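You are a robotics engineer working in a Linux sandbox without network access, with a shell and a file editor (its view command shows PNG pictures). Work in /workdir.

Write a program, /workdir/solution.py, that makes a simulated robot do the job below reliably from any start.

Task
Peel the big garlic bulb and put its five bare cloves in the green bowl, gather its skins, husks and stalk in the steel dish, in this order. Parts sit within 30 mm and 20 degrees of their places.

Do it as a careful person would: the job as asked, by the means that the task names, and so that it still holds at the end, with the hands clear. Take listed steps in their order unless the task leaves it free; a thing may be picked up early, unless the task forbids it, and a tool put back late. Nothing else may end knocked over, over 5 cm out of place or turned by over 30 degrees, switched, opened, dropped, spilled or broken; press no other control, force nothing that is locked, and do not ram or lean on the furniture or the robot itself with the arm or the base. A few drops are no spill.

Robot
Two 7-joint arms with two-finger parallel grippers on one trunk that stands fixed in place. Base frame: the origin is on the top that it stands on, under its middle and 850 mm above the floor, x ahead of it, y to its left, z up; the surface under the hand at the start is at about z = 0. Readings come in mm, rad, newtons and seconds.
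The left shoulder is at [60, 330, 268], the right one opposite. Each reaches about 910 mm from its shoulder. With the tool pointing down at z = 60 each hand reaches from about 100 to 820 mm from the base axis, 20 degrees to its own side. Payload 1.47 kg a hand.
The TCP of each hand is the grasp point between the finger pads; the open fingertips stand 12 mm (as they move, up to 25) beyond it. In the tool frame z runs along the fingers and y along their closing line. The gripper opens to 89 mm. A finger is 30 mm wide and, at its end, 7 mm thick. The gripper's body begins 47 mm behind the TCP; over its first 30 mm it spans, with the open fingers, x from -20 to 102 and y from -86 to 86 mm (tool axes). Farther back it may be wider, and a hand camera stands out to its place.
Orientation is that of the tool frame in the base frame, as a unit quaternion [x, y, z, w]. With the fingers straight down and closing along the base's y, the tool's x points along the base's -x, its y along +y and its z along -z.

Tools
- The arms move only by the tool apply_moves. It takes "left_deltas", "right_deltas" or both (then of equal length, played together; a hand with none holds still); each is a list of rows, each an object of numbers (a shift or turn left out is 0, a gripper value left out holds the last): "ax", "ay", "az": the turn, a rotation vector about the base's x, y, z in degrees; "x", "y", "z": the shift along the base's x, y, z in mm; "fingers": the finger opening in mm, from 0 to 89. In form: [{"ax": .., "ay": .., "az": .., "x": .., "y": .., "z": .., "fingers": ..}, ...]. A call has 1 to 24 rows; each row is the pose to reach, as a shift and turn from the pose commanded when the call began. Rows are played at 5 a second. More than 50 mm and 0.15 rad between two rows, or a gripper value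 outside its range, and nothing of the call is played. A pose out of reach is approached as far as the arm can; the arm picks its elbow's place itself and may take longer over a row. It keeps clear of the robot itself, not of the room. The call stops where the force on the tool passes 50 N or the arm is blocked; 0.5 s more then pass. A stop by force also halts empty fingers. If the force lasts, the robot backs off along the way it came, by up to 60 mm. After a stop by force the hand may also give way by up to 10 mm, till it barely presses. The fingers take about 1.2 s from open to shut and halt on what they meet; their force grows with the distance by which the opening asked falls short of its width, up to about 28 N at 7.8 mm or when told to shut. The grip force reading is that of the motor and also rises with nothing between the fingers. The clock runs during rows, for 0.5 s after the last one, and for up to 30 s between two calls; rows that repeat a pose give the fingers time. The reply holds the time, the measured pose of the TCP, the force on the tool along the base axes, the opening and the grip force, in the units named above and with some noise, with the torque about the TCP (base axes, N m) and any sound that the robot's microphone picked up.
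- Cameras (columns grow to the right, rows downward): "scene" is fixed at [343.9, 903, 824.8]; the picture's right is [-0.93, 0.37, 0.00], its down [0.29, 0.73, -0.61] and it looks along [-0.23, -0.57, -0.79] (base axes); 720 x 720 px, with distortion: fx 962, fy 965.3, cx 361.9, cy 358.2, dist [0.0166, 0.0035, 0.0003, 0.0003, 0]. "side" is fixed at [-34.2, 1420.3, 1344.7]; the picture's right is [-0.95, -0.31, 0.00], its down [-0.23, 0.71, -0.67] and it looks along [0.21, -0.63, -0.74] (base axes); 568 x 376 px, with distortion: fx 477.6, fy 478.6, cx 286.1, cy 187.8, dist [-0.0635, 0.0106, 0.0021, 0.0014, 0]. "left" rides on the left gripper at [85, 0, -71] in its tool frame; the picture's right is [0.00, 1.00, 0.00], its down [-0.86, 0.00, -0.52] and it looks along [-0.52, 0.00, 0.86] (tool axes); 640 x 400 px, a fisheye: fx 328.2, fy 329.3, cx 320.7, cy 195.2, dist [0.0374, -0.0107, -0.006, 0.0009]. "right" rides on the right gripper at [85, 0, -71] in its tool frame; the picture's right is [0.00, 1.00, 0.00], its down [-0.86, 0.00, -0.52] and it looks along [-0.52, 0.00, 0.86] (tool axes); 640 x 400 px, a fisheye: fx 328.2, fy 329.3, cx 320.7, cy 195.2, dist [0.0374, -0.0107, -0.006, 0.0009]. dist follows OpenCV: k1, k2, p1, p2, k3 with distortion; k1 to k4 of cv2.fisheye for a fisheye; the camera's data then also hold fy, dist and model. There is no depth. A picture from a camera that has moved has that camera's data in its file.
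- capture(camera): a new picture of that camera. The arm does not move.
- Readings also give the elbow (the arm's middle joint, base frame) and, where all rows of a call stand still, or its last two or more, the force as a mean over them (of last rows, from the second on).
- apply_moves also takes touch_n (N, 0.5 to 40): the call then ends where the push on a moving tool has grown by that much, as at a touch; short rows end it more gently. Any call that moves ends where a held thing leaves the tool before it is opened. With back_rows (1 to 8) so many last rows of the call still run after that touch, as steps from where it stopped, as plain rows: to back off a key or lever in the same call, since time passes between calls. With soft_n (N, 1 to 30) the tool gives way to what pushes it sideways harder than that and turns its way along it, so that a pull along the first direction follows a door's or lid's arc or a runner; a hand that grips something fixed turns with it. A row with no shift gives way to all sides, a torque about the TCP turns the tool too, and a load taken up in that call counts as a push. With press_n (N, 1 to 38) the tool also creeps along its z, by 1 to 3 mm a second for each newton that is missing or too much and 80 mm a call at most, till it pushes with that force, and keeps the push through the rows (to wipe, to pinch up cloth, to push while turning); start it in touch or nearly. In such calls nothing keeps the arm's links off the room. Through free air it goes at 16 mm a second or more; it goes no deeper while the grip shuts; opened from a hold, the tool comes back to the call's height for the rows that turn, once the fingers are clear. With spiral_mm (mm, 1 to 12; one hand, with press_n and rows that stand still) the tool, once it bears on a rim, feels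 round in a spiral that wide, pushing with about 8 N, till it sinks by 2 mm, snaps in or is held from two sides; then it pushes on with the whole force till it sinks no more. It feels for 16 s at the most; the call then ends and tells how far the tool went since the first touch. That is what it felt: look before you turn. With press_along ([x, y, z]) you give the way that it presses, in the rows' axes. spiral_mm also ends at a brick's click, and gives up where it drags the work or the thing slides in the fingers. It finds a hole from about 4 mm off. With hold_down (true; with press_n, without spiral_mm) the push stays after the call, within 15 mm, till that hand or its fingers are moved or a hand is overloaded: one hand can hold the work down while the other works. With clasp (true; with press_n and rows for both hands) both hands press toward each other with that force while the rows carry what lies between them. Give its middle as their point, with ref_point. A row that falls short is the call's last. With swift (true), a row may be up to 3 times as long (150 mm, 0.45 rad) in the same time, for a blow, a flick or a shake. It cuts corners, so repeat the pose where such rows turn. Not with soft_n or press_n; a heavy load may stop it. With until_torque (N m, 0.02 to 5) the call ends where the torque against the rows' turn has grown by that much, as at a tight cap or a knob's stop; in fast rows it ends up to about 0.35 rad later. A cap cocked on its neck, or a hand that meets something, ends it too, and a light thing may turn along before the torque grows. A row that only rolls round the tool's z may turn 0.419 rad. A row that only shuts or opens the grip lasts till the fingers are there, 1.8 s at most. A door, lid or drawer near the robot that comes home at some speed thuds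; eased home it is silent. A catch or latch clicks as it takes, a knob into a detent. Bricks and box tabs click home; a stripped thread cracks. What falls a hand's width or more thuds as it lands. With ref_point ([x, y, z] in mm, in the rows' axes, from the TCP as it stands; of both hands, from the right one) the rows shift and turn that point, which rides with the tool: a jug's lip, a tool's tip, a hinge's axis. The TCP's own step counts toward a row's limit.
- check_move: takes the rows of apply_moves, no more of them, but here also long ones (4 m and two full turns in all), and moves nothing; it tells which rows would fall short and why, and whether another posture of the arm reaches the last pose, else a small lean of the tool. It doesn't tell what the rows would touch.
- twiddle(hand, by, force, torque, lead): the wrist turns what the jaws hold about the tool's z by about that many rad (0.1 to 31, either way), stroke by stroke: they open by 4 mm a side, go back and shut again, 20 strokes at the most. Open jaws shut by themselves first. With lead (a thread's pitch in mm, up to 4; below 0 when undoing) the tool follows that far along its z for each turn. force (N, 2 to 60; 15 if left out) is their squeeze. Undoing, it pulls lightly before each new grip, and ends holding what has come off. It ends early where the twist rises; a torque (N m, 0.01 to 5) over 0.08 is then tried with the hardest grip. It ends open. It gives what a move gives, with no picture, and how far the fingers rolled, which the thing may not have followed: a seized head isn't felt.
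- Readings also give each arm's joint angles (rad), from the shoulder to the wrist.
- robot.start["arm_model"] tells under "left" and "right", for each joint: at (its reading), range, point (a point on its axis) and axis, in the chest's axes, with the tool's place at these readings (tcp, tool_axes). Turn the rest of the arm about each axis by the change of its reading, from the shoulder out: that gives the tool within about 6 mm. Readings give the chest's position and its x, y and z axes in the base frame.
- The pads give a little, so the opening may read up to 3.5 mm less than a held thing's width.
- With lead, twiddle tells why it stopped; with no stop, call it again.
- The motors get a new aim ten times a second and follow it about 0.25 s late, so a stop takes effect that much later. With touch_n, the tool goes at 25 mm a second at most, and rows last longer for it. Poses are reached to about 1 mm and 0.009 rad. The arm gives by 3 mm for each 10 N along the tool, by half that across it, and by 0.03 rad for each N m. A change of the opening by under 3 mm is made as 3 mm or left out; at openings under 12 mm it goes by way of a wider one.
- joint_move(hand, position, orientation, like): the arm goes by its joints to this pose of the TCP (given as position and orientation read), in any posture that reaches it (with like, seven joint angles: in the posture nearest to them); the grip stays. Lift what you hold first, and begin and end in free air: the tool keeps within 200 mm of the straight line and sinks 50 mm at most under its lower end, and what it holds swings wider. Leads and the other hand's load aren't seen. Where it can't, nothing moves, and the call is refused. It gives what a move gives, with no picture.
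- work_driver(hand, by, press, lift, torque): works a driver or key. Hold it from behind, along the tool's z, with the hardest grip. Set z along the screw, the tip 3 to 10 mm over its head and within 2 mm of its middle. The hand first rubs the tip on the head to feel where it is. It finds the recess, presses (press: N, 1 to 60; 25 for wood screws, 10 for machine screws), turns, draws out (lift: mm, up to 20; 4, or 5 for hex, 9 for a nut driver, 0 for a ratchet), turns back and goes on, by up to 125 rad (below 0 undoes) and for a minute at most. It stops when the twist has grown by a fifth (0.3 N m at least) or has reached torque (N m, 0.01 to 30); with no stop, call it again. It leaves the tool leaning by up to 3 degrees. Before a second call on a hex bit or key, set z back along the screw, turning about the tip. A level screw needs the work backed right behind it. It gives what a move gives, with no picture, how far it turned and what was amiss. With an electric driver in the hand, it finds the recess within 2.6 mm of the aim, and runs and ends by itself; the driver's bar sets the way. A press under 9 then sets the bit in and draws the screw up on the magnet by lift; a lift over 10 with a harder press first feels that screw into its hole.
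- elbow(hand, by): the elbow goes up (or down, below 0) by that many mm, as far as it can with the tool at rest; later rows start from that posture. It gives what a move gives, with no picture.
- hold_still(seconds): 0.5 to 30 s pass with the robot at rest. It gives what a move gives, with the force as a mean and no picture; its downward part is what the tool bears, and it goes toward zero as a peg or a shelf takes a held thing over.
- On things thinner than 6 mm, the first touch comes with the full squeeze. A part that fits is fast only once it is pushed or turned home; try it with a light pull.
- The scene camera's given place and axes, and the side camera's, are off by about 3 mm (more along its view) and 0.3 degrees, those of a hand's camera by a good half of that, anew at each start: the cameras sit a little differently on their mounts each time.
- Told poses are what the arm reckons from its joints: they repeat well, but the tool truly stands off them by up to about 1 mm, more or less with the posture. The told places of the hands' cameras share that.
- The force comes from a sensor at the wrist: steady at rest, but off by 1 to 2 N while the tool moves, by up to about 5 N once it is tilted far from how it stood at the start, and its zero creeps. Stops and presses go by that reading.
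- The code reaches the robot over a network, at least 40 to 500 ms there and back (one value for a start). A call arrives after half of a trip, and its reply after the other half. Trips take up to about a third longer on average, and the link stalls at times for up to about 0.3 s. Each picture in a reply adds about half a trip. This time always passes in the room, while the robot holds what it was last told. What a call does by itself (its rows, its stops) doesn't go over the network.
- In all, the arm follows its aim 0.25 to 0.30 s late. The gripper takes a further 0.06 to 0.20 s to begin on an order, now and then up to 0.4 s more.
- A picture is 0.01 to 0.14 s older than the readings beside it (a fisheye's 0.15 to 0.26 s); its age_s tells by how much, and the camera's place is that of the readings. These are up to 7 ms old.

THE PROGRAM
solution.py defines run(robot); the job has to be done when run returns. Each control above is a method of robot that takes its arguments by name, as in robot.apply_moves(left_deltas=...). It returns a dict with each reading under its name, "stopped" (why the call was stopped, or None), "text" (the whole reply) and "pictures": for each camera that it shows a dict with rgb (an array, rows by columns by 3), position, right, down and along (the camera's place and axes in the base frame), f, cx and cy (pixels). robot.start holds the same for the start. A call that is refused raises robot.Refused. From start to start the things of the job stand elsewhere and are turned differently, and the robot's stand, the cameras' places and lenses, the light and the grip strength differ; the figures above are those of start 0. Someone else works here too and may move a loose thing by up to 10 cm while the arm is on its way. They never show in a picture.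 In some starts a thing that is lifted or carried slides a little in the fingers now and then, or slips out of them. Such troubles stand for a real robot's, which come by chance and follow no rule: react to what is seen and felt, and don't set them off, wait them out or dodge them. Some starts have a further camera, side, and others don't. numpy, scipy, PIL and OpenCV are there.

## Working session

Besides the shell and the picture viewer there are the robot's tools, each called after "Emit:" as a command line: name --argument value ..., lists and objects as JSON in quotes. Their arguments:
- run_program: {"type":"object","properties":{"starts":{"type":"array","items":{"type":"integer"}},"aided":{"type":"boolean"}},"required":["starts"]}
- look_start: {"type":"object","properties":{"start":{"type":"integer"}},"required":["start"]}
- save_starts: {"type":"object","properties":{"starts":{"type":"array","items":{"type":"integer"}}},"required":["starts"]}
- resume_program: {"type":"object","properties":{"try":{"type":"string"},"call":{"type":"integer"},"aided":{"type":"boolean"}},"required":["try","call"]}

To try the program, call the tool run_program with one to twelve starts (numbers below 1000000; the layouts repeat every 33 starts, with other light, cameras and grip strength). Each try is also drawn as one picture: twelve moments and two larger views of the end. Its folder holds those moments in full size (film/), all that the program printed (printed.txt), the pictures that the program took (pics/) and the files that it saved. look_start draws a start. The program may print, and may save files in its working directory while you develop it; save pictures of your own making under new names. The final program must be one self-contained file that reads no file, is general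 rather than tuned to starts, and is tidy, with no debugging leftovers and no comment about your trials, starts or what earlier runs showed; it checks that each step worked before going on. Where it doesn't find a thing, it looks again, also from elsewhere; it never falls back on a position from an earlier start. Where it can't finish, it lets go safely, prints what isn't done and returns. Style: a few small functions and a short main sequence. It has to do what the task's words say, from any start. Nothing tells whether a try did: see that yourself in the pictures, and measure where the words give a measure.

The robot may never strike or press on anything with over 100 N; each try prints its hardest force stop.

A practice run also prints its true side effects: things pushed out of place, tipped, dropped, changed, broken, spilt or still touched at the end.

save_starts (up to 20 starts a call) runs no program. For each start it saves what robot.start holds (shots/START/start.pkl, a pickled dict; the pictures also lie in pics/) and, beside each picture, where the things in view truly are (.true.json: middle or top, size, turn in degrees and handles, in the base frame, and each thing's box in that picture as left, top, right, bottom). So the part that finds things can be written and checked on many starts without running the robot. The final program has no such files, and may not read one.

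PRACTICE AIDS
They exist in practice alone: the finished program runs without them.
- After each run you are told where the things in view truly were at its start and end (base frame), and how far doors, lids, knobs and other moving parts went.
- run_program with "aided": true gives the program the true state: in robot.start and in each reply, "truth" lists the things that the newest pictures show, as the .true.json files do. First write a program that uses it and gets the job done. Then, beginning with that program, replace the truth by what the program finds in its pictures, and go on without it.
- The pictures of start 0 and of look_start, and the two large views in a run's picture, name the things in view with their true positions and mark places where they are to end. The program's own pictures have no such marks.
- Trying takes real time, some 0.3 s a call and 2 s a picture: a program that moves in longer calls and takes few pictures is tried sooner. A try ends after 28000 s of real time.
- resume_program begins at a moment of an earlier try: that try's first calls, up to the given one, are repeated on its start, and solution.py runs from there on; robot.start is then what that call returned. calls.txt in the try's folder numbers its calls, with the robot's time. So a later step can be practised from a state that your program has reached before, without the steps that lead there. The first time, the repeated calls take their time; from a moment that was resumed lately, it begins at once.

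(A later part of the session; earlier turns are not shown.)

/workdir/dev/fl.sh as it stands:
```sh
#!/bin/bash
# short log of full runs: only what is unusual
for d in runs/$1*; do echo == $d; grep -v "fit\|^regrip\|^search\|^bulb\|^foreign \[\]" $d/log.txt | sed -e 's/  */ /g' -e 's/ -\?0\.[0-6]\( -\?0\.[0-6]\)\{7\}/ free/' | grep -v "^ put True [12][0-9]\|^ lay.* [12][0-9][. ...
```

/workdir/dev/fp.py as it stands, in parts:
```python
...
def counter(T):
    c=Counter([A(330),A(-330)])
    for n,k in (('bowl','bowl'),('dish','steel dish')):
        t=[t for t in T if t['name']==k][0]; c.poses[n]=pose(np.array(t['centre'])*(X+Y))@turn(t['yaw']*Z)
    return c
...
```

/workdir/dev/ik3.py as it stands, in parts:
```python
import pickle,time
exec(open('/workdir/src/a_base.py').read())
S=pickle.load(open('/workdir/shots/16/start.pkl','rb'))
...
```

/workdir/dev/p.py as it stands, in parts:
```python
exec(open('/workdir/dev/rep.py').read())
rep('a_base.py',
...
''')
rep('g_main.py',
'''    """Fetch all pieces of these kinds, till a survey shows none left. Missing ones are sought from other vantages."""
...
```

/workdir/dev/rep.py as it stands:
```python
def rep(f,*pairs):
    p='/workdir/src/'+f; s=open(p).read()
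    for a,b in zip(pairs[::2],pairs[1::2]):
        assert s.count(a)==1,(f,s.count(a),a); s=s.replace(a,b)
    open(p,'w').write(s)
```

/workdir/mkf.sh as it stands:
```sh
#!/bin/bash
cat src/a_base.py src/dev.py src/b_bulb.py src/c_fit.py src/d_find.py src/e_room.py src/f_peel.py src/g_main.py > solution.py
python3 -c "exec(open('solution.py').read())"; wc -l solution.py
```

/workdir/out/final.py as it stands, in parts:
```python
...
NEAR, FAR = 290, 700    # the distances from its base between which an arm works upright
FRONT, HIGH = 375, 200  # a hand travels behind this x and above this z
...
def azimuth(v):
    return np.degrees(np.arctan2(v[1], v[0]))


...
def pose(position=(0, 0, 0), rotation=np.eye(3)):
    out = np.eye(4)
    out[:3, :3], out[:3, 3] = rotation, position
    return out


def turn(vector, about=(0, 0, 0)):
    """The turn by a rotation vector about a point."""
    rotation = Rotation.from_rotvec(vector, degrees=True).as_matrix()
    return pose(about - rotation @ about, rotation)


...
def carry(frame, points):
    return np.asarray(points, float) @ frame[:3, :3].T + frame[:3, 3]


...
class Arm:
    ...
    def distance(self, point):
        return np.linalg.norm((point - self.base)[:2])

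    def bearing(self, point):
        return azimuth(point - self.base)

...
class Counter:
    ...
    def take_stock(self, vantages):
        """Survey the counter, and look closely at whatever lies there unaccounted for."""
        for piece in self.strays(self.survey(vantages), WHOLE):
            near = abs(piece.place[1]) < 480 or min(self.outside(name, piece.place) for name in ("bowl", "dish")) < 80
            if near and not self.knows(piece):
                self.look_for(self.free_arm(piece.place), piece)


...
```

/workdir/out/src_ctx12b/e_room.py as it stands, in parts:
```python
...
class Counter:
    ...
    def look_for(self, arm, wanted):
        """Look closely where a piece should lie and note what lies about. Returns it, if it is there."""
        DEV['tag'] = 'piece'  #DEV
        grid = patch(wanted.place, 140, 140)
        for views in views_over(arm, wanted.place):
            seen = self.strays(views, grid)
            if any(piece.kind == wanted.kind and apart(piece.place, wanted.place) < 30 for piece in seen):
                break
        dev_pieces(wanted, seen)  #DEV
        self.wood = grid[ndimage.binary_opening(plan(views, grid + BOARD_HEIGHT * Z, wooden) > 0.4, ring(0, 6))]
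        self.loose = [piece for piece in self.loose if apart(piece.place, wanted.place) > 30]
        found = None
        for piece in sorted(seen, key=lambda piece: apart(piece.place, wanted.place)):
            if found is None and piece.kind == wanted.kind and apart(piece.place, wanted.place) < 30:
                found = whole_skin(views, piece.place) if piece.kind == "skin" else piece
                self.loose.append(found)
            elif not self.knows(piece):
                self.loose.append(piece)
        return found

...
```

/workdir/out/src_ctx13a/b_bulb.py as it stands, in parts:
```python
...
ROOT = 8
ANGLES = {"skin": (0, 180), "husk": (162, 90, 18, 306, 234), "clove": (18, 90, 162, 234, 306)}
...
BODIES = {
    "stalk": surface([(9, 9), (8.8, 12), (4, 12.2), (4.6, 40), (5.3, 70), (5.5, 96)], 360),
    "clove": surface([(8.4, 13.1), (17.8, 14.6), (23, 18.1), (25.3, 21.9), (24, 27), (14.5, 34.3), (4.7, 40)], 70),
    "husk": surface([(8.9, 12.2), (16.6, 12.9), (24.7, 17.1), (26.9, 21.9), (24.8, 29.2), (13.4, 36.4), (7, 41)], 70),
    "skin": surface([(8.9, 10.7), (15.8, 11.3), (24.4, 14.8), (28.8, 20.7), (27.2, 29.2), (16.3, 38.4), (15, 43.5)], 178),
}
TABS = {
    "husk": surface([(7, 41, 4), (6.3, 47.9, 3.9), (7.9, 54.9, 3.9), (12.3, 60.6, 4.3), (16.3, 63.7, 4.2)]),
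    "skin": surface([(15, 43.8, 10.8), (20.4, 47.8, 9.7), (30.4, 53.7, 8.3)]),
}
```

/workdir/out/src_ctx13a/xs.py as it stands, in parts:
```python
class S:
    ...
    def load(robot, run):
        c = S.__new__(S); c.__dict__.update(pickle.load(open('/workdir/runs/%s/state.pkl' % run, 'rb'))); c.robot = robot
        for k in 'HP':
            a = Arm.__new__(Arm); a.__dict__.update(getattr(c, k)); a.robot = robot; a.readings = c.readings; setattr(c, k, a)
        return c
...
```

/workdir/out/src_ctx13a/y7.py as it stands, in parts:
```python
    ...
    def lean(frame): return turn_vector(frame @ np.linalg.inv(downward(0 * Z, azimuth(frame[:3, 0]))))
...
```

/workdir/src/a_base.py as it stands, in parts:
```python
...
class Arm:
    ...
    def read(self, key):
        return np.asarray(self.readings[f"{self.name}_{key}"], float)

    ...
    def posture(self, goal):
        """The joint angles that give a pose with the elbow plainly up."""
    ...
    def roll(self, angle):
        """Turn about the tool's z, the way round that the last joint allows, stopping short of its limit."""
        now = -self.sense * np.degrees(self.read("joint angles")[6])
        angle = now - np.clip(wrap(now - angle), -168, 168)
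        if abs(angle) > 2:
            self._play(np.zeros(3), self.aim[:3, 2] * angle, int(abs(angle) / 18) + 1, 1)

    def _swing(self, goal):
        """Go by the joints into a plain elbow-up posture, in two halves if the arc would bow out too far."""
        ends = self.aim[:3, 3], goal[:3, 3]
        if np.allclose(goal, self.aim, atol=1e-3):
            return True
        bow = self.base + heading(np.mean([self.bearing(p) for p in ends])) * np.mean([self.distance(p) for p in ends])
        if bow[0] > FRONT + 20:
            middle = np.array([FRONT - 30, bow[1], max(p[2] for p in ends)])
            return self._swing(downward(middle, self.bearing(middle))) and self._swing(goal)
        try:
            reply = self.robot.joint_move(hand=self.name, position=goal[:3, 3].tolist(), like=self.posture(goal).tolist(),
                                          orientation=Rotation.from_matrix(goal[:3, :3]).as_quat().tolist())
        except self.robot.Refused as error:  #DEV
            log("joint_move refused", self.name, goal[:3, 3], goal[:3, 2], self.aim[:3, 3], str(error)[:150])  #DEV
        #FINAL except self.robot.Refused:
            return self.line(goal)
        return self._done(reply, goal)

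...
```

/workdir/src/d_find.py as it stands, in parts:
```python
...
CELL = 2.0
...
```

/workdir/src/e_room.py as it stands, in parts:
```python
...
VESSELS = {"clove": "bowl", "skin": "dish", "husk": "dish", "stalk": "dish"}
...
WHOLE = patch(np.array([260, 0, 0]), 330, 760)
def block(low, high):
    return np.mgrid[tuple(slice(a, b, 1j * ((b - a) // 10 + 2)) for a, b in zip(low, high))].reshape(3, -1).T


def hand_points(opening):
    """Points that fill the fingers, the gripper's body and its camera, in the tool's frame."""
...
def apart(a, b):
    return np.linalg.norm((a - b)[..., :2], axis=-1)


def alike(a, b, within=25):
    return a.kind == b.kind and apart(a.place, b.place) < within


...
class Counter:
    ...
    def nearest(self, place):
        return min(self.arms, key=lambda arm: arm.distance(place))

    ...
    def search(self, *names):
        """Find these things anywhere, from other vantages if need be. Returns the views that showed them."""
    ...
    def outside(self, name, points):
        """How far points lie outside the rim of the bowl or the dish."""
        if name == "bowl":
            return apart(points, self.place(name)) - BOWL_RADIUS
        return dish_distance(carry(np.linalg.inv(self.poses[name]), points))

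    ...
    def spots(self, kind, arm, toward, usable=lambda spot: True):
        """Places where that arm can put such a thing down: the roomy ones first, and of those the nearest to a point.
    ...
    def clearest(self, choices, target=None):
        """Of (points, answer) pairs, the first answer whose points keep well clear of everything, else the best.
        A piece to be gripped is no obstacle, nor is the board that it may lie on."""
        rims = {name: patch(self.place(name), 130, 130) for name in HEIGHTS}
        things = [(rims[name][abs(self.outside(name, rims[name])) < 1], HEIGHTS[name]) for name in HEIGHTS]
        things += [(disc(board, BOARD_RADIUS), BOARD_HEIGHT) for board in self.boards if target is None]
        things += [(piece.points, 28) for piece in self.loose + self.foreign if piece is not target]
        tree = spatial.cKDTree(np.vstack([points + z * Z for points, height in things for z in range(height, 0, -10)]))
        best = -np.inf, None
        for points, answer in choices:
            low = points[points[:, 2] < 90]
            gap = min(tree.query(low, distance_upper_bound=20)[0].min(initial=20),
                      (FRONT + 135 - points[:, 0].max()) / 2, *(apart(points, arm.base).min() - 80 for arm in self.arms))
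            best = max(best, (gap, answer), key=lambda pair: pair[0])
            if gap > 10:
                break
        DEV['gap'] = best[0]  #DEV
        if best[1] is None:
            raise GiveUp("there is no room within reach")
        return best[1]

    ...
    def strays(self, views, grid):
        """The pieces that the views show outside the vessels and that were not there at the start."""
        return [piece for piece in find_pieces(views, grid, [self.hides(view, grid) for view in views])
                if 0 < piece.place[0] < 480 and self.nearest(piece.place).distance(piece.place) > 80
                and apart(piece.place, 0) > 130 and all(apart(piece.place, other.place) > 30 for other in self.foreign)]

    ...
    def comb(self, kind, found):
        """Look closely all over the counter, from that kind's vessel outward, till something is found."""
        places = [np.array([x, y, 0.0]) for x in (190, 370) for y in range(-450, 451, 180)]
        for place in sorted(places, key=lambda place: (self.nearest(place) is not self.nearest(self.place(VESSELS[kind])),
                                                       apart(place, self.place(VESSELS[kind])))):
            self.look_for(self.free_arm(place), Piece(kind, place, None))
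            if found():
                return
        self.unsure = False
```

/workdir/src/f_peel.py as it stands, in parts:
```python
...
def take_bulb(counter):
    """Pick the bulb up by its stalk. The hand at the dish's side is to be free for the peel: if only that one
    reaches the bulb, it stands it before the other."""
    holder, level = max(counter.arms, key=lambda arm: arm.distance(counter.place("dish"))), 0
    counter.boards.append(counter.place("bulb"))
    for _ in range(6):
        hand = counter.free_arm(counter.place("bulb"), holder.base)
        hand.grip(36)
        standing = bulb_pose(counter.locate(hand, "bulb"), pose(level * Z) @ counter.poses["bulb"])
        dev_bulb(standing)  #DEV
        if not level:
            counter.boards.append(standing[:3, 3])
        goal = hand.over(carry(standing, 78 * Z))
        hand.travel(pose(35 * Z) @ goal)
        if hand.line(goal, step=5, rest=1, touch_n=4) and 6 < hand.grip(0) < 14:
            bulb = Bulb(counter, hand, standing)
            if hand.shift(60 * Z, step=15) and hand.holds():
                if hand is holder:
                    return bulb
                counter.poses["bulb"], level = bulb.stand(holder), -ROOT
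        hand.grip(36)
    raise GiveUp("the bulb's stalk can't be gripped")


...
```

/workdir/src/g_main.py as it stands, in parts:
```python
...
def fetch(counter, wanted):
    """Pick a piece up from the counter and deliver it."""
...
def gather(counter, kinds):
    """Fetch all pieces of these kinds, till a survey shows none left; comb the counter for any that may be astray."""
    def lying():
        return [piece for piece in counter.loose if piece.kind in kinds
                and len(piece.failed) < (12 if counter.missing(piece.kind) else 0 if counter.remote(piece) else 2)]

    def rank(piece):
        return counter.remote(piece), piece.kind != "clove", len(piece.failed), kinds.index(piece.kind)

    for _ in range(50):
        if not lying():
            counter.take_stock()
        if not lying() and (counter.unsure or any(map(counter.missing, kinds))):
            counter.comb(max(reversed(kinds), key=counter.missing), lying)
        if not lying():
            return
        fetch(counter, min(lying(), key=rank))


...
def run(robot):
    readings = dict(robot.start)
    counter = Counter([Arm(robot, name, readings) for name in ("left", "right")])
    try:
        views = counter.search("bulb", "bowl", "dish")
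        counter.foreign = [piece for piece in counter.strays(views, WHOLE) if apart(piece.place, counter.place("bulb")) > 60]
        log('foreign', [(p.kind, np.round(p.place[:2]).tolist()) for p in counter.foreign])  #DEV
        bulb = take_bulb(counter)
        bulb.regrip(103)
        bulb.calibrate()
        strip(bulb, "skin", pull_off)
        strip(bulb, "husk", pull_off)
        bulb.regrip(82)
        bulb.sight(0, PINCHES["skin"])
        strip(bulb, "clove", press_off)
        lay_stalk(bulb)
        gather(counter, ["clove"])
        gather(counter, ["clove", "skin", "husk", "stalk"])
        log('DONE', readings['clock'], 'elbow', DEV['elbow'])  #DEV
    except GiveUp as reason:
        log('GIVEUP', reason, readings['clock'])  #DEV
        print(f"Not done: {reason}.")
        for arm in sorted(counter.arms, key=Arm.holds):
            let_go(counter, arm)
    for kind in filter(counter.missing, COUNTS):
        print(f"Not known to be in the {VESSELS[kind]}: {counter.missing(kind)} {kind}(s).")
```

```bash
cd /workdir; python3 - <<'E'
exec(open('/workdir/dev/rep.py').read())
rep('a_base.py','''        try:
            reply = self.robot.joint_move(hand=self.name, position=goal[:3, 3].tolist(), like=self.posture(goal).tolist(),
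''','''        like = self.posture(goal)
        try:
            reply = self.robot.joint_move(hand=self.name, position=goal[:3, 3].tolist(), like=like.tolist(),
''','''        #FINAL except self.robot.Refused:
''','''        #FINAL except self.robot.Refused:
            self.roll(self.sense * np.degrees(like - self.read("joint angles"))[6])
''')
rep('g_main.py','''    for _ in range(50):
        if not lying():
            counter.take_stock()
        if not lying() and (counter.unsure or any(map(counter.missing, kinds))):
            counter.comb(max(reversed(kinds), key=counter.missing), lying)
        if not lying():
            return
        fetch(counter, min(lying(), key=rank))
''','''    for _ in range(6):
        for _ in takewhile(lambda _: lying(), range(25)):
            fetch(counter, min(lying(), key=rank))
        counter.take_stock()
        if not lying() and (counter.unsure or any(map(counter.missing, kinds))):
            counter.comb(max(reversed(kinds), key=counter.missing), lying)
        if not lying():
            return
''')
rep('g_main.py','''        for _ in takewhile(lambda _: lying(), range(25)):
            fetch(counter, min(lying(), key=rank))
''','''        for _ in range(25):
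            if lying():
                fetch(counter, min(lying(), key=rank))
''')
E
./mkfinal.sh; awk 'length>120 {print FILENAME": "FNR": "$0}' out/final.py
```

```text
1300 /workdir/out/final.py
96:        self.logs = np.log(cv2.GaussianBlur(np.float32(picture["rgb"]), (0, 0), 0.8) + 12)
101:        self.slopes = [cv2.Sobel(np.log(np.exp(self.logs) + 13), -1, dx, 1 - dx) / 8 for dx in (1, 0)]
python3.13: No module named pyflakes
out/final.py: 285:     "skin": surface([(8.9, 10.7), (15.8, 11.3), (24.4, 14.8), (28.8, 20.7), (27.2, 29.2), (16.3, 38.4), (15, 43.5)], 178),
out/final.py: 383: # A piece's points are its plan; origin is its angle on the bulb, and failed lists the closing directions that missed it.
out/final.py: 389:     return np.moveaxis(np.mgrid[-half_x:half_x + 1:CELL, -half_y:half_y + 1:CELL, 0:1], 0, -1)[:, :, 0] + centre * (X + Y)
out/final.py: 512:             owner = cores[tuple(ndimage.distance_transform_edt(cores == 0, return_distances=False, return_indices=True))]
out/final.py: 523:     """The loose parts of the garlic: purple husks, and what is bright in all views, cream cloves or pale skins and stalk."""
out/final.py: 544:     """The skin that lies near a place, shaded parts included: of its ways to rest, the one whose silhouettes fit best."""
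out/final.py: 570:     husks, skins = (np.vstack([carry(turn(angle * Z), shapes[kind][::2]) for angle in ANGLES[kind] for shapes in (BODIES, TABS)])
out/final.py: 599:     finger = np.vstack([block((-15, half, tip - 11), (15, half + 7, tip)), block((-15, half, -22), (15, half + 14, tip - 11)),
out/final.py: 729:                       (FRONT + 135 - points[:, 0].max()) / 2, *(apart(points, arm.base).min() - 80 for arm in self.arms))
out/final.py: 754:         seen = [piece._replace(failed=next((old.failed for old in self.loose if alike(old, piece)), ())) for piece in seen]
out/final.py: 760:         return np.any([self.outside(name, grid + share * HEIGHTS[name] * sight) < 0 for name in HEIGHTS for share in (0, 0.5, 1)], 0)
out/final.py: 773:             seen = sorted(self.strays(views, grid), key=lambda piece: (piece.kind != wanted.kind, apart(piece.place, wanted.place)))
out/final.py: 795:         for place in sorted(places, key=lambda place: (self.nearest(place) is not self.nearest(self.place(VESSELS[kind])),
out/final.py: 845:         stands = (pose(spot - ROOT * Z) @ turn((hand.bearing(spot) - azimuth(lean[:3, 0])) * Z) @ lean for spot in spots)
out/final.py: 1089:     """Press a clove against the counter till it snaps off the root, and draw the bulb away. A retry may press harder."""
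out/final.py: 1121:         return np.vstack([carry(goal, hand_points(30)), carry(pose(spot) @ turn(azimuth(way) * Z), block((-60, -16, 0), (60, 16, 1)))]), (spot, goal)
out/final.py: 1196:     spots = counter.spots(kind, arm, arm.read("position"), lambda spot: all(any_arm.distance(spot) < FAR - 40 for any_arm in counter.arms))
out/final.py: 1283:         counter.foreign = [piece for piece in counter.strays(views, WHOLE) if apart(piece.place, counter.place("bulb")) > 60]
```

```bash
cd /workdir; python3 - <<'E'
exec(open('/workdir/dev/rep.py').read())
rep('b_bulb.py','''(27.2, 29.2), (16.3, 38.4), (15, 43.5)], 178),''','''(27.2, 29.2), (16.3, 38.4),
                     (15, 43.5)], 178),''')
rep('d_find.py','''# A piece's points are its plan; origin is its angle on the bulb, and failed lists the closing directions that missed it.''',
'''# A piece's points are its plan, origin is its angle on the bulb, failed lists the closing directions that missed it.''',
'''    return np.moveaxis(np.mgrid[-half_x:half_x + 1:CELL, -half_y:half_y + 1:CELL, 0:1], 0, -1)[:, :, 0] + centre * (X + Y)
''','''    grid = np.mgrid[-half_x:half_x + 1:CELL, -half_y:half_y + 1:CELL, 0:1]
    return np.moveaxis(grid[..., 0], 0, -1) + centre * (X + Y)
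''',
'''            owner = cores[tuple(ndimage.distance_transform_edt(cores == 0, return_distances=False, return_indices=True))]
''','''            owner = cores[tuple(ndimage.distance_transform_edt(cores == 0, return_indices=True)[1])]
''',
'''    """The loose parts of the garlic: purple husks, and what is bright in all views, cream cloves or pale skins and stalk."""''',
'''    """The loose parts of the garlic: purple husks, and what is bright in all views: cream cloves, pale skins, stalk."""''',
'''    """The skin that lies near a place, shaded parts included: of its ways to rest, the one whose silhouettes fit best."""''',
'''    """The skin that lies near a place, shaded parts included: of its ways to rest, the one that fits the views best."""''',
'''    husks, skins = (np.vstack([carry(turn(angle * Z), shapes[kind][::2]) for angle in ANGLES[kind] for shapes in (BODIES, TABS)])
                    for kind in ("husk", "skin"))
''','''    husks, skins = (np.vstack([carry(turn(angle * Z), shapes[kind][::2])
                               for angle in ANGLES[kind] for shapes in (BODIES, TABS)]) for kind in ("husk", "skin"))
''')
rep('e_room.py','''    finger = np.vstack([block((-15, half, tip - 11), (15, half + 7, tip)), block((-15, half, -22), (15, half + 14, tip - 11)),
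''','''    finger = np.vstack([block((-15, half, tip - 11), (15, half + 7, tip)),
                        block((-15, half, -22), (15, half + 14, tip - 11)),
''','''            gap = min(tree.query(low, distance_upper_bound=20)[0].min(initial=20),
                      (FRONT + 135 - points[:, 0].max()) / 2, *(apart(points, arm.base).min() - 80 for arm in self.arms))
''','''            gap = min(tree.query(low, distance_upper_bound=20)[0].min(initial=20),
                      (FRONT + 135 - points[:, 0].max()) / 2,
                      *(apart(points, arm.base).min() - 80 for arm in self.arms))
''','''        seen = [piece._replace(failed=next((old.failed for old in self.loose if alike(old, piece)), ())) for piece in seen]
        self.loose = [old for old in self.loose if not any(alike(old, piece) for piece in seen)] + seen
''','''        seen = [new._replace(failed=next((old.failed for old in self.loose if alike(old, new)), ())) for new in seen]
        self.loose = [old for old in self.loose if not any(alike(old, new) for new in seen)] + seen
''','''        return np.any([self.outside(name, grid + share * HEIGHTS[name] * sight) < 0 for name in HEIGHTS for share in (0, 0.5, 1)], 0)
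''','''        return np.any([self.outside(name, grid + share * HEIGHTS[name] * sight) < 0
                       for name in HEIGHTS for share in (0, 0.5, 1)], 0)
''','''            seen = sorted(self.strays(views, grid), key=lambda piece: (piece.kind != wanted.kind, apart(piece.place, wanted.place)))
''','''            seen = self.strays(views, grid)
            seen.sort(key=lambda piece: (piece.kind != wanted.kind, apart(piece.place, wanted.place)))
''','''        places = [np.array([x, y, 0.0]) for x in (190, 370) for y in range(-450, 451, 180)]
        for place in sorted(places, key=lambda place: (self.nearest(place) is not self.nearest(self.place(VESSELS[kind])),
                                                       apart(place, self.place(VESSELS[kind])))):
''','''        vessel = self.place(VESSELS[kind])
        places = [np.array([x, y, 0.0]) for x in (190, 370) for y in range(-450, 451, 180)]
        places.sort(key=lambda place: (self.nearest(place) is not self.nearest(vessel), apart(place, vessel)))
        for place in places:
''')
rep('f_peel.py','''        stands = (pose(spot - ROOT * Z) @ turn((hand.bearing(spot) - azimuth(lean[:3, 0])) * Z) @ lean for spot in spots)
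''','''        stands = (pose(spot - ROOT * Z) @ turn((hand.bearing(spot) - azimuth(lean[:3, 0])) * Z) @ lean
                  for spot in spots)
''','''    """Press a clove against the counter till it snaps off the root, and draw the bulb away. A retry may press harder."""''',
'''    """Press a clove on the counter till it snaps off the root, and draw the bulb away. A retry may press harder."""''',
'''        return np.vstack([carry(goal, hand_points(30)), carry(pose(spot) @ turn(azimuth(way) * Z), block((-60, -16, 0), (60, 16, 1)))]), (spot, goal)
''','''        bed = carry(pose(spot) @ turn(azimuth(way) * Z), block((-60, -16, 0), (60, 16, 1)))
        return np.vstack([carry(goal, hand_points(30)), bed]), (spot, goal)
''')
rep('g_main.py','''    spots = counter.spots(kind, arm, arm.read("position"), lambda spot: all(any_arm.distance(spot) < FAR - 40 for any_arm in counter.arms))
''','''    spots = counter.spots(kind, arm, arm.read("position"),
                          lambda spot: all(hand.distance(spot) < FAR - 40 for hand in counter.arms))
''','''        views = counter.search("bulb", "bowl", "dish")
        counter.foreign = [piece for piece in counter.strays(views, WHOLE) if apart(piece.place, counter.place("bulb")) > 60]
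''','''        about = counter.strays(counter.search("bulb", "bowl", "dish"), WHOLE)
        counter.foreign = [piece for piece in about if apart(piece.place, counter.place("bulb")) > 60]
''')
E
./mkfinal.sh; awk 'length>120 {print FILENAME": "FNR": "$0}' out/final.py; cat > dev/unused.py <<'E'
import ast,re,sys
s=open('/workdir/out/final.py').read(); t=ast.parse(s)
names=[n.name for n in ast.walk(t) if isinstance(n,(ast.FunctionDef,ast.ClassDef))]+[x.id for n in t.body if isinstance(n,ast.Assign) for g in n.targets for x in ast.walk(g) if isinstance(x,ast.Name)]+[a.name for n in t.body if isinstance(n,(ast.Import,ast.ImportFrom)) for a in n.names]
print('unused',[n for n in names if len(re.findall(r'\b%s\b'%n,s))<2])
for f in ast.walk(t):
    if isinstance(f,ast.FunctionDef):
        st={x.id for x in ast.walk(f) if isinstance(x,ast.Name) and isinstance(x.ctx,ast.Store)}|{a.arg for a in f.args.args}; ld={x.id for x in ast.walk(f) if isinstance(x,ast.Name) and isinstance(x.ctx,ast.Load)}
        if st-ld-{'_','self'}: print(f.name,st-ld-{'_','self'})
import builtins
defined=set(names)|set(dir(builtins))|{'np'}|{x.id for x in ast.walk(t) if isinstance(x,ast.Name) and isinstance(x.ctx,ast.Store)}|{x.arg for x in ast.walk(t) if isinstance(x,ast.arg)}|{x.name for x in ast.walk(t) if isinstance(x,ast.ExceptHandler)}
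print('undefined',{x.id for x in ast.walk(t) if isinstance(x,ast.Name)}-defined)
E
python3 dev/unused.py; ./mkf.sh; cp -r src out/src_ctx13b
```

```text
1310 /workdir/out/final.py
96:        self.logs = np.log(cv2.GaussianBlur(np.float32(picture["rgb"]), (0, 0), 0.8) + 12)
101:        self.slopes = [cv2.Sobel(np.log(np.exp(self.logs) + 13), -1, dx, 1 - dx) / 8 for dx in (1, 0)]
python3.13: No module named pyflakes
unused ['numpy']
pale {'blue'}
grey {'blue'}
wooden {'level'}
undefined set()
1422 solution.py
```

Emit:
run_program --starts '[6620,6621,6624,6627,6628,6629]' --aided true

```text
start 6620: the program ran to its end; ended at 1715 s after 1065 calls; force stops 0; side effects: none; picture: runs/120_start6620/film.png
truly, at the start (base frame, mm): bowl middle [345.0, -323.0, 34.0], turned 84.0 degrees; steel dish middle [201.0, 113.0, 30.0], turned -137.0 degrees; purple garlic husk middle [210.0, -115.0, 38.0], turned -101.0 degrees; purple garlic husk middle [223.0, -101.0, 38.0], turned -101.0 degrees; purple garlic husk middle [217.0, -84.0, 38.0], turned -101.0 degrees; purple garlic husk middle [195.0, -83.0, 38.0], turned -101.0 degrees; purple garlic husk middle [189.0, -108.0, 38.0], turned -101.0 degrees; big garlic skin middle [203.0, -114.0, 32.0], turned -101.0 degrees; big garlic skin middle [210.0, -83.0, 32.0], turned -101.0 degrees; big garlic stalk middle [207.0, -98.0, 52.0], turned -101.0 degrees; little garlic board middle [207.0, -98.0, 4.0], turned -101.0 degrees
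truly, at the end (base frame, mm): bowl middle [345.0, -323.0, 34.0], turned 84.0 degrees; big garlic clove middle [343.0, -299.0, 15.0], turned 16.0 degrees; big garlic clove middle [330.0, -340.0, 11.0], turned 110.0 degrees; big garlic clove middle [363.0, -327.0, 15.0], turned 141.0 degrees; big garlic clove middle [347.0, -322.0, 13.0], turned -79.0 degrees; big garlic clove middle [323.0, -312.0, 15.0], turned 42.0 degrees; steel dish middle [206.0, 172.0, 30.0], turned -137.0 degrees; purple garlic husk middle [175.0, 192.0, 15.0], turned 23.0 degrees; purple garlic husk middle [135.0, 134.0, 14.0], turned 22.0 degrees; purple garlic husk middle [240.0, 174.0, 16.0], turned 81.0 degrees; purple garlic husk middle [226.0, 158.0, 17.0], turned -141.0 degrees; purple garlic husk middle [254.0, 150.0, 7.0], turned 75.0 degrees; big garlic skin middle [184.0, 150.0, 19.0], turned 30.0 degrees; big garlic skin middle [247.0, 210.0, 19.0], turned -128.0 degrees; big garlic stalk middle [218.0, 230.0, 20.0], turned -101.0 degrees; garlic bulb middle [255.0, 626.0, 27.0], turned -113.0 degrees
Not known to be in the dish: 1 husk(s).

start 6621: the program ran to its end; ended at 1786 s after 905 calls; force stops 0; side effects: none; picture: runs/120_start6621/film.png
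truly, at the start (base frame, mm): bowl middle [268.0, 209.0, 34.0], turned -93.0 degrees; steel dish middle [260.0, -183.0, 30.0], turned 97.0 degrees; purple garlic husk middle [255.0, 45.0, 38.0], turned 103.0 degrees; purple garlic husk middle [249.0, 27.0, 38.0], turned 103.0 degrees; purple garlic husk middle [262.0, 14.0, 38.0], turned 103.0 degrees; purple garlic husk middle [282.0, 22.0, 38.0], turned 103.0 degrees; purple garlic husk middle [277.0, 47.0, 38.0], turned 103.0 degrees; big garlic skin middle [262.0, 46.0, 32.0], turned 103.0 degrees; big garlic skin middle [269.0, 16.0, 32.0], turned 103.0 degrees; big garlic stalk middle [265.0, 31.0, 52.0], turned 103.0 degrees; little garlic board middle [265.0, 31.0, 4.0], turned 103.0 degrees
truly, at the end (base frame, mm): bowl middle [268.0, 209.0, 34.0], turned -93.0 degrees; big garlic clove middle [265.0, 229.0, 15.0], turned -113.0 degrees; big garlic clove middle [249.0, 197.0, 11.0], turned 123.0 degrees; big garlic clove middle [271.0, 212.0, 13.0], turned -16.0 degrees; big garlic clove middle [277.0, 192.0, 16.0], turned -151.0 degrees; big garlic clove middle [289.0, 209.0, 13.0], turned -178.0 degrees; steel dish middle [259.0, -183.0, 30.0], turned 97.0 degrees; purple garlic husk middle [289.0, -119.0, 15.0], turned -170.0 degrees; purple garlic husk middle [244.0, -131.0, 13.0], turned -74.0 degrees; purple garlic husk middle [204.0, -233.0, 16.0], turned 162.0 degrees; purple garlic husk middle [229.0, -183.0, 14.0], turned -46.0 degrees; purple garlic husk middle [307.0, -142.0, 7.0], turned -137.0 degrees; big garlic skin middle [228.0, -171.0, 19.0], turned -77.0 degrees; big garlic skin middle [252.0, -216.0, 17.0], turned -39.0 degrees; big garlic stalk middle [268.0, -196.0, 11.0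], turned -57.0 degrees; garlic bulb middle [149.0, -738.0, 27.0], turned 107.0 degrees
truly, parts that move: right pantry cupboard door turns from 0 (shut) to 90 (open) degrees: 0 at the start, 0 to 0 on the way, 0 at the end; left crockery cupboard door turns from 0 (shut) to 108 (open) degrees: 0 at the start, 0 to 0 on the way, 0 at the end

start 6624: the program ran to its end; ended at 1411 s after 753 calls; force stops 0; side effects: none; picture: runs/120_start6624/film.png
truly, at the start (base frame, mm): bowl middle [297.0, 290.0, 34.0], turned -18.0 degrees; steel dish middle [228.0, -170.0, 30.0], turned 156.0 degrees; purple garlic husk middle [224.0, 121.0, 38.0], turned 88.0 degrees; purple garlic husk middle [213.0, 106.0, 38.0], turned 88.0 degrees; purple garlic husk middle [222.0, 89.0, 38.0], turned 88.0 degrees; purple garlic husk middle [244.0, 91.0, 38.0], turned 88.0 degrees; purple garlic husk middle [245.0, 117.0, 38.0], turned 88.0 degrees; big garlic skin middle [231.0, 121.0, 32.0], turned 88.0 degrees; big garlic skin middle [229.0, 89.0, 32.0], turned 88.0 degrees; big garlic stalk middle [230.0, 105.0, 52.0], turned 88.0 degrees; little garlic board middle [230.0, 105.0, 4.0], turned 88.0 degrees
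truly, at the end (base frame, mm): bowl middle [297.0, 290.0, 34.0], turned -18.0 degrees; big garlic clove middle [319.0, 285.0, 15.0], turned 75.0 degrees; big garlic clove middle [311.0, 311.0, 13.0], turned 78.0 degrees; big garlic clove middle [291.0, 292.0, 15.0], turned -66.0 degrees; big garlic clove middle [270.0, 273.0, 15.0], turned 51.0 degrees; big garlic clove middle [298.0, 261.0, 16.0], turned 149.0 degrees; steel dish middle [228.0, -170.0, 30.0], turned 156.0 degrees; purple garlic husk middle [217.0, -200.0, 12.0], turned -2.0 degrees; purple garlic husk middle [243.0, -139.0, 13.0], turned 90.0 degrees; purple garlic husk middle [253.0, -223.0, 16.0], turned 32.0 degrees; purple garlic husk middle [204.0, -133.0, 17.0], turned 165.0 degrees; purple garlic husk middle [251.0, -105.0, 20.0], turned 76.0 degrees; big garlic skin middle [276.0, -202.0, 19.0], turned -52.0 degrees; big garlic skin middle [241.0, -172.0, 18.0], turned 114.0 degrees; big garlic stalk middle [158.0, -169.0, 11.0], turned -35.0 degrees; garlic bulb middle [117.0, -664.0, 27.0], turned 63.0 degrees

start 6627: the program ran to its end; ended at 1244 s after 778 calls; force stops 0; side effects: none; picture: runs/120_start6627/film.png
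truly, at the start (base frame, mm): bowl middle [248.0, -284.0, 34.0], turned 73.0 degrees; steel dish middle [250.0, 140.0, 30.0], turned 118.0 degrees; purple garlic husk middle [179.0, -106.0, 38.0], turned -118.0 degrees; purple garlic husk middle [195.0, -96.0, 38.0], turned -118.0 degrees; purple garlic husk middle [194.0, -78.0, 38.0], turned -118.0 degrees; purple garlic husk middle [173.0, -70.0, 38.0], turned -118.0 degrees; purple garlic husk middle [161.0, -93.0, 38.0], turned -118.0 degrees; big garlic skin middle [173.0, -102.0, 32.0], turned -118.0 degrees; big garlic skin middle [188.0, -75.0, 32.0], turned -118.0 degrees; big garlic stalk middle [181.0, -89.0, 52.0], turned -118.0 degrees
truly, at the end (base frame, mm): bowl middle [248.0, -284.0, 34.0], turned 73.0 degrees; big garlic clove middle [264.0, -299.0, 15.0], turned 96.0 degrees; big garlic clove middle [259.0, -271.0, 13.0], turned 97.0 degrees; big garlic clove middle [230.0, -298.0, 15.0], turned -52.0 degrees; big garlic clove middle [234.0, -272.0, 14.0], turned -129.0 degrees; big garlic clove middle [243.0, -253.0, 10.0], turned -130.0 degrees; steel dish middle [250.0, 140.0, 30.0], turned 118.0 degrees; purple garlic husk middle [217.0, 124.0, 15.0], turned 62.0 degrees; purple garlic husk middle [260.0, 198.0, 17.0], turned -95.0 degrees; purple garlic husk middle [290.0, 144.0, 22.0], turned 67.0 degrees; purple garlic husk middle [244.0, 81.0, 17.0], turned 30.0 degrees; purple garlic husk middle [194.0, 173.0, 17.0], turned 59.0 degrees; big garlic skin middle [246.0, 209.0, 21.0], turned 172.0 degrees; big garlic skin middle [272.0, 107.0, 18.0], turned -112.0 degrees; big garlic stalk middle [268.0, 140.0, 11.0], turned 42.0 degrees; garlic bulb middle [286.0, 665.0, 27.0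], turned -73.0 degrees

start 6628: the program ran to its end; ended at 1564 s after 908 calls; force stops 0; side effects: none; picture: runs/120_start6628/film.png
truly, at the start (base frame, mm): bowl middle [418.0, -215.0, 34.0], turned 68.0 degrees; steel dish middle [188.0, 121.0, 30.0], turned -82.0 degrees; purple garlic husk middle [221.0, -125.0, 38.0], turned -93.0 degrees; purple garlic husk middle [232.0, -109.0, 38.0], turned -93.0 degrees; purple garlic husk middle [223.0, -93.0, 38.0], turned -93.0 degrees; purple garlic husk middle [201.0, -95.0, 38.0], turned -93.0 degrees; purple garlic husk middle [200.0, -121.0, 38.0], turned -93.0 degrees; big garlic skin middle [214.0, -124.0, 32.0], turned -93.0 degrees; big garlic skin middle [216.0, -93.0, 32.0], turned -93.0 degrees; big garlic stalk middle [215.0, -109.0, 52.0], turned -93.0 degrees; little garlic board middle [215.0, -109.0, 4.0], turned -93.0 degrees
truly, at the end (base frame, mm): bowl middle [418.0, -215.0, 34.0], turned 68.0 degrees; big garlic clove middle [424.0, -199.0, 15.0], turned 160.0 degrees; big garlic clove middle [426.0, -228.0, 15.0], turned -150.0 degrees; big garlic clove middle [409.0, -213.0, 23.0], turned 149.0 degrees; big garlic clove middle [404.0, -199.0, 14.0], turned 85.0 degrees; big garlic clove middle [399.0, -224.0, 13.0], turned 42.0 degrees; steel dish middle [188.0, 121.0, 30.0], turned -82.0 degrees; purple garlic husk middle [154.0, 91.0, 12.0], turned -157.0 degrees; purple garlic husk middle [243.0, 115.0, 10.0], turned -145.0 degrees; purple garlic husk middle [166.0, 110.0, 9.0], turned 138.0 degrees; purple garlic husk middle [155.0, 62.0, 16.0], turned -4.0 degrees; purple garlic husk middle [148.0, 169.0, 17.0], turned -152.0 degrees; big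 garlic skin middle [211.0, 90.0, 17.0], turned 45.0 degrees; big garlic skin middle [195.0, 181.0, 19.0], turned -140.0 degrees; big garlic stalk middle [205.0, 111.0, 11.0], turned -141.0 degrees; garlic bulb middle [258.0, 629.0, 27.0], turned -94.0 degrees

start 6629: the program ran to its end; ended at 1689 s after 986 calls; force stops 0; side effects: none; picture: runs/120_start6629/film.png
truly, at the start (base frame, mm): bowl middle [266.0, -314.0, 34.0], turned -107.0 degrees; steel dish middle [168.0, 89.0, 30.0], turned -86.0 degrees; purple garlic husk middle [204.0, -132.0, 38.0], turned -100.0 degrees; purple garlic husk middle [216.0, -118.0, 38.0], turned -100.0 degrees; purple garlic husk middle [209.0, -101.0, 38.0], turned -100.0 degrees; purple garlic husk middle [187.0, -100.0, 38.0], turned -100.0 degrees; purple garlic husk middle [183.0, -126.0, 38.0], turned -100.0 degrees; big garlic skin middle [197.0, -131.0, 32.0], turned -100.0 degrees; big garlic skin middle [202.0, -100.0, 32.0], turned -100.0 degrees; big garlic stalk middle [200.0, -116.0, 52.0], turned -100.0 degrees
truly, at the end (base frame, mm): bowl middle [266.0, -314.0, 34.0], turned -107.0 degrees; big garlic clove middle [260.0, -323.0, 12.0], turned 94.0 degrees; big garlic clove middle [282.0, -336.0, 10.0], turned 12.0 degrees; big garlic clove middle [263.0, -303.0, 19.0], turned 148.0 degrees; big garlic clove middle [276.0, -291.0, 14.0], turned -160.0 degrees; big garlic clove middle [249.0, -303.0, 14.0], turned 40.0 degrees; steel dish middle [168.0, 89.0, 30.0], turned -86.0 degrees; purple garlic husk middle [207.0, 115.0, 15.0], turned 39.0 degrees; purple garlic husk middle [129.0, 38.0, 13.0], turned -169.0 degrees; purple garlic husk middle [129.0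, 127.0, 11.0], turned -165.0 degrees; purple garlic husk middle [151.0, 81.0, 7.0], turned 57.0 degrees; purple garlic husk middle [208.0, 91.0, 18.0], turned 22.0 degrees; big garlic skin middle [190.0, 56.0, 21.0], turned 40.0 degrees; big garlic skin middle [155.0, 127.0, 19.0], turned 33.0 degrees; big garlic stalk middle [187.0, 72.0, 19.0], turned 35.0 degrees; garlic bulb middle [268.0, 638.0, 27.0], turned -92.0 degrees
```

```bash
cd /workdir; dev/fl.sh 120_ 150 | grep -v "^stock \[(\|AGAIN$" | cut -c1-150; grep -c AGAIN runs/120_*/log.txt
```

```text
== runs/120_start6620
foreign [('skin', [252, 627])]
husk 162 | g0<pop> v0.1 False
 STOP left 258.5 stopped in row 3 (left hand): the held thing left the tool; the commanded pose is now the 
 lay husk [400, 330] 12.73 False 46 262.2
inspect husk [(162, 0.9), (90, 0), (18, 0), (306, 0), (234, 0)] [162]
clove 18 at [400. -30.] gap 14 touch -0.7 off -1 J[-0.1 0.8 -2. ] <pop><snap> 556.3
clove 306 at [ 340. -460.] gap 20 touch 0.9 off -1 J[-0.2 1.4 2.8] <pop> 625
inspect clove [(18, 0.93), (18, 0.97), (18, 0.96), (18, 0.95), (90, 0.93), (90, 0.88), (90, 0.32), (90, 0.97), (162, 0), (234, 1), (234, 0.99), (234, 
clove 18 at [400. -30.] gap 15 touch -0.5 off -0 J[-0.1 0.8 -2. ] <pop> 718.2
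clove 90 at [340. -50.] gap 13 touch -3.5 off 1 J[ 0. 0.8 -0.8] 0.1 2.7 6.3 8.1 9.6 10.2 12 737.9
 SHORT right 753.9 6.06 [399.2, -124.6, 47.1] [-0, 0.2, 0.2, 2.6, 1.4, 0.9, 1.7]
clove 234 at [400. -90.] gap 12 touch -3.6 off 0 J[0.2 0.9 1.7] 0.7 4.6 7.1 7.4 8.8 10.5 12.7 757.7
clove 306 at [ 340. -460.] gap 20 touch -3.8 off -1 J[-0.2 1.4 2.8] 0 1.5 3.1 6.3 7.1 8.6 10.2 783.3
stalk at [340, -150] gap 15.74 way -57.27 touch -0.33
 look 93 clove [400, -30] 
 stock: vessel dish [208, 172]
 locate dish [206, 170] 0.47 last [204, 114] true [206, 172]
pick skin left open 70 clear 10 z 26.8 FAILED gap 0 
 look 129 husk [349, 16] 
 look 133 husk [375, 330] 
pick skin left open 69 clear 8 z 26.3 gap 32.5
 STOP left 1414.3 stopped (left hand): the held thing left the tool; the commanded pose is now the measured 
 put False 16.56 [227.7, 226.8, 102.6] 1421.7
 look 161 husk [263, 108] 
 look 169 skin [366, 410] 
stock [] {'clove': 5, 'skin': 2, 'husk': 4, 'stalk': 1}
 look 177 husk [190, 90] 
 look 181 husk [190, 270] 
 look 185 husk [370, 90] 
 look 189 husk [370, 270] 
 look 193 husk [190, 450] 
 look 197 husk [370, 450] 
 look 201 husk [190, -90] 
 look 205 husk [370, -90] 
 look 209 husk [190, -270] 
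 look 213 husk [370, -270] 
 look 217 husk [190, -450] 
 look 221 husk [370, -450] 
DONE 1714.8 elbow (-83, [345, -321, 300], [-0, -0, -1])
== runs/120_start6621
husk 306 | g8.5<pop> v0.6 free False
husk 234 | g1.1<thud><pop> v-1.6 False
clove 90 at [400. 120.] gap 11 touch 1.1 off 1 J[0.2 0.9 2.2] 1.6 0.6pop, pop <pop, pop> 727.7
clove 234 at [370. 300.] gap 14 touch -1.2 off -1 J[ 0. 1.1 -0.4] <pop> 765.2
clove 306 at [380. 360.] gap 12 touch -3.3 off 0 J[-0.1 1.3 -1.7] 0.1 1.5 5.8 8.5 11 787
inspect clove [(18, 0), (90, 0), (162, 1), (162, 1), (162, 0.87), (162, 0.29), (234, 1), (234, 1), (234, 0.72), (234, 0.8), (306, 0)] [234]
clove 234 at [390. 420.] gap 12 touch -3.2 off -1 J[-0.1 1.3 -0.5] -0.2 0.6 3.8 6.7 7.4 9.4 9.5 890.9
stalk at [400, -180] gap 12.35 way -106.32 touch 0.22
 look 84 clove [400, 250] 
 look 88 clove [380, 360] 
 look 90 clove [409, 113] clove [-1, 1] [392, 21, 18] (clove 2); clove [-27, -1] [468, 22, 20] (clove 3)
 look 110 skin [400, -480] skin [7, 4] [1604, 46, 35] ( skin 4); husk [-112, 31] [1932, 86, 46] ( husk 87)
pick skin right open 65 clear 14 z 40.9 FAILED gap 64 <thud>
pick husk right open 58 clear 7 z 26.7 gap 29.6
 look 122 husk [351, 5] 
pick husk right open 46 clear 4 z 26.5 gap 4.4
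pick stalk right open 63 clear 3 z 34.4 FAILED gap 0 
pick stalk right open 89 clear 5 z 26.4 gap 9.6
stock [] {'clove': 5, 'skin': 2, 'husk': 5, 'stalk': 1}
DONE 1785.4 elbow (-82, [345, -319, 300], [-0, -0, -1])
== runs/120_start6624
stalk at [380, 140] gap 13.14 way -120.73 touch 2.49
 look 63 clove [400, 60] husk [-48, -105] [1104, 54, 25] ( husk 14)
pick clove left open 45 clear 8 z 26.2 gap 22.8
pick skin right open 64 clear 13 z 26.8 FAILED gap 0 
 look 113 skin [371, -388] 
pick skin right open 64 clear 20 z 36.7 gap 32.8
stock [] {'clove': 5, 'skin': 2, 'husk': 5, 'stalk': 1}
DONE 1411.3 elbow (-82, [345, -324, 300], [-0, -0, -1])
== runs/120_start6627
foreign [('skin', [283, 667])]
 locate bulb [182, -84] 0.15 last [184, -88] true [181, -89]
inspect skin [(0, 0), (180, 0.77)] [0]
stalk at [340, -160] gap 15.85 way -58.74 touch 4.82
stock [] {'clove': 5, 'skin': 2, 'husk': 5, 'stalk': 1}
DONE 1243.7 elbow (-82, [350, -400, 330], [0.1, 0, -1])
== runs/120_start6628
foreign [('skin', [257, 629])]
skin 0 | g18.8 v-0.5 free True <pop>
inspect skin [(0, 0.93), (180, 0)] [180]
stalk at [400, -50] gap 11.05 way 89.45 touch -0.2
 locate dish [194, 120] 0.5 last [194, 124] true [188, 121]
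 locate dish [194, 120] 0.51 last [194, 120] true [188, 121]
 locate dish [194, 120] 0.51 last [194, 120] true [188, 121]
 locate dish [194, 122] 0.5 last [194, 120] true [188, 121]
 locate dish [194, 120] 0.52 last [194, 122] true [188, 121]
 locate dish [194, 120] 0.54 last [194, 120] true [188, 121]
 locate dish [194, 122] 0.49 last [194, 120] true [188, 121]
 locate dish [194, 120] 0.57 last [194, 122] true [188, 121]
stock [] {'clove': 5, 'skin': 2, 'husk': 5, 'stalk': 1}
DONE 1564 elbow (-83, [345, 319, 300], [-0, -0, -1])
== runs/120_start6629
foreign [('skin', [267, 638])]
husk 234 | g0 v-0 False
clove 90 at [330. 110.] gap 16 touch -4 off 1 J[ 0. 0.6 -0.6] 1.2 2.8 4.3 6.6 7.9 9.4 859.2
clove 306 at [350. 50.] gap 12 touch 2.1 off 9 J[-0. 0.7 -2.9] <pop> 912.4
stalk at [400, -100] gap 20 way -15.91 touch 5.03
 look 89 clove [330, 110] 
pick clove right open 45 clear 4 z 26.3 gap 25.5
 pluck 0 0 
pick husk left open 54 clear 3 z 27 gap 29.2
 look 139 husk [350, -35] 
stock [] {'clove': 5, 'skin': 2, 'husk': 5, 'stalk': 1}
DONE 1689.4 elbow (-83, [345, 318, 300], [-0, -0, -1])
runs/120_start6620/log.txt:2
runs/120_start6621/log.txt:6
runs/120_start6624/log.txt:0
runs/120_start6627/log.txt:4
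runs/120_start6628/log.txt:10
runs/120_start6629/log.txt:11
```

```bash
cd /workdir; grep -n "skin\|husk 234\|husk 306\|stalk" runs/120_start6621/log.txt | sed -e 's/\.0\b//g' | cut -c1-260; python3 - <<'E'
import pickle,glob
prev=None
for f in sorted(glob.glob('/workdir/runs/120_start6621/v/*.pkl'))[105:125]:
    d=pickle.load(open(f,'rb'))
    print(f[-7:-4],d['tag'],[(t['name'][-5:],[int(x) for x in t['centre']]) for t in d['truth'] if t['name'].endswith(('big garlic skin','stalk'))])
E
```

```text
7:skin 0  | g18.5 v-0.6 -0.4 -0.3 -0.2 0.7 0.8 f-0.1 B o AGAIN  up s2 h5 c0
9:skin 0  | g18.9<pop> v0.3 0.2 0.5 1.3<snap> f-0.1 B o AGAIN  up s2 h5 c0
11:skin 0  | g18.5<pop> v-0.6 -0 0 0.3 0.4 1.4<snap> f-0.1 B o AGAIN  up s2 h5 c0
13:skin 0  | g18.5<pop> v0.2 -0.1 -0.1 -0.1 0.1 -0 0.2 0 0.3 True  up s2 h5 c0
14:   lay skin [400, -480] 20 True 49.5 228.3
16:skin 180  | g18.9 v-0.2 0.4 0.2 0.1 1<pop, pop> f0.1 B<snap, snap> o AGAIN  up s1 h5 c0
18:skin 180  | g18.5<pop> v-0 -0 0.2 0.2 0.2 0.1 0.1 0 0.1 True  up s1 h5 c0
19:   lay skin [370, -400] 14.04 True 48.4 299.1
21:inspect skin [(0, 0.94), (180, 0.78)] []
36:husk 306  | g8.5<pop> v0.6 -0.3 -0 0 -0.1 0.1 -0.4 -0.1 -0.3 False  up s0 h2 c5
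38:husk 234  | g1.1<thud><pop> v-1.6 False  up s0 h2 c4
53:stalk at [400, -180] gap 12.35 way -106.32 touch 0.22
71:stock [('skin', [400, -480]), ('skin', [370, -400]), ('husk', [400, -330]), ('husk', [400, -80]), ('husk', [353, -35]), ('husk', [351, 5]), ('stalk', [400, -180]), ('husk', [412, -12])] {'clove': 5, 'skin': 0, 'husk': 0, 'stalk': 0}
72:  look 110 skin [400, -480] skin [7, 4] [1604, 46, 35] ( skin 4); husk [-112, 31] [1932, 86, 46] ( husk 87)
73:pick skin right open 65 clear 14 z 40.9 FAILED gap 64 <thud>
74:  look 112 skin [382, -391] skin [-12, 1] [1592, 46, 34] ( skin 5)
75:pick skin right open 69 clear 14 z 26.2 gap 32.9
94:  look 144 stalk [400, -180] stalk [-1, 8] [804, 90, 9] (stalk 1)
95:pick stalk right open 63 clear 3 z 34.4 FAILED gap 0 
96:  look 146 skin [409, -475] skin [1, 3] [1620, 45, 36] ( skin 4)
97:pick skin right open 69 clear 11 z 26.4 gap 31.4
99:  look 150 stalk [399, -172] stalk [-7, 0] [780, 89, 9] (stalk 1)
100:pick stalk right open 89 clear 5 z 26.4 gap 9.6
102:stock [] {'clove': 5, 'skin': 2, 'husk': 5, 'stalk': 1}
106 stock [(' skin', [404, -478, 15]), (' skin', [370, -395, 15]), ('stalk', [400, -172, 7])]
107 stock [(' skin', [404, -478, 15]), (' skin', [370, -395, 15]), ('stalk', [400, -172, 7])]
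108 stock [(' skin', [404, -478, 15]), (' skin', [370, -395, 15]), ('stalk', [400, -172, 7])]
109 piece [(' skin', [404, -478, 15]), (' skin', [370, -395, 15]), ('stalk', [400, -172, 7])]
110 piece [(' skin', [404, -478, 15]), (' skin', [370, -395, 15]), ('stalk', [400, -172, 7])]
111 piece [(' skin', [405, -477, 15]), (' skin', [370, -395, 15]), ('stalk', [400, -172, 7])]
112 piece [(' skin', [405, -477, 15]), (' skin', [370, -395, 15]), ('stalk', [400, -172, 7])]
113 dish [(' skin', [405, -477, 15]), (' skin', [322, -134, 200]), ('stalk', [400, -172, 7])]
114 dish [(' skin', [405, -477, 15]), (' skin', [327, -131, 198]), ('stalk', [400, -172, 7])]
115 piece [(' skin', [405, -477, 15]), (' skin', [254, -217, 19]), ('stalk', [400, -172, 7])]
116 piece [(' skin', [405, -477, 15]), (' skin', [254, -217, 19]), ('stalk', [400, -172, 7])]
117 dish [(' skin', [405, -477, 15]), (' skin', [254, -217, 19]), ('stalk', [400, -172, 7])]
118 dish [(' skin', [405, -477, 15]), (' skin', [254, -217, 19]), ('stalk', [400, -172, 7])]
119 piece [(' skin', [405, -477, 15]), (' skin', [254, -217, 19]), ('stalk', [400, -172, 7])]
120 piece [(' skin', [405, -477, 15]), (' skin', [254, -217, 19]), ('stalk', [400, -172, 7])]
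121 piece [(' skin', [405, -477, 15]), (' skin', [254, -217, 19]), ('stalk', [400, -172, 7])]
122 piece [(' skin', [405, -477, 15]), (' skin', [254, -217, 19]), ('stalk', [400, -172, 7])]
123 piece [(' skin', [405, -477, 15]), (' skin', [254, -217, 19]), ('stalk', [400, -172, 7])]
124 piece [(' skin', [405, -477, 15]), (' skin', [254, -217, 19]), ('stalk', [400, -172, 7])]
125 piece [(' skin', [405, -477, 15]), (' skin', [254, -217, 19]), ('stalk', [400, -172, 7])]
```

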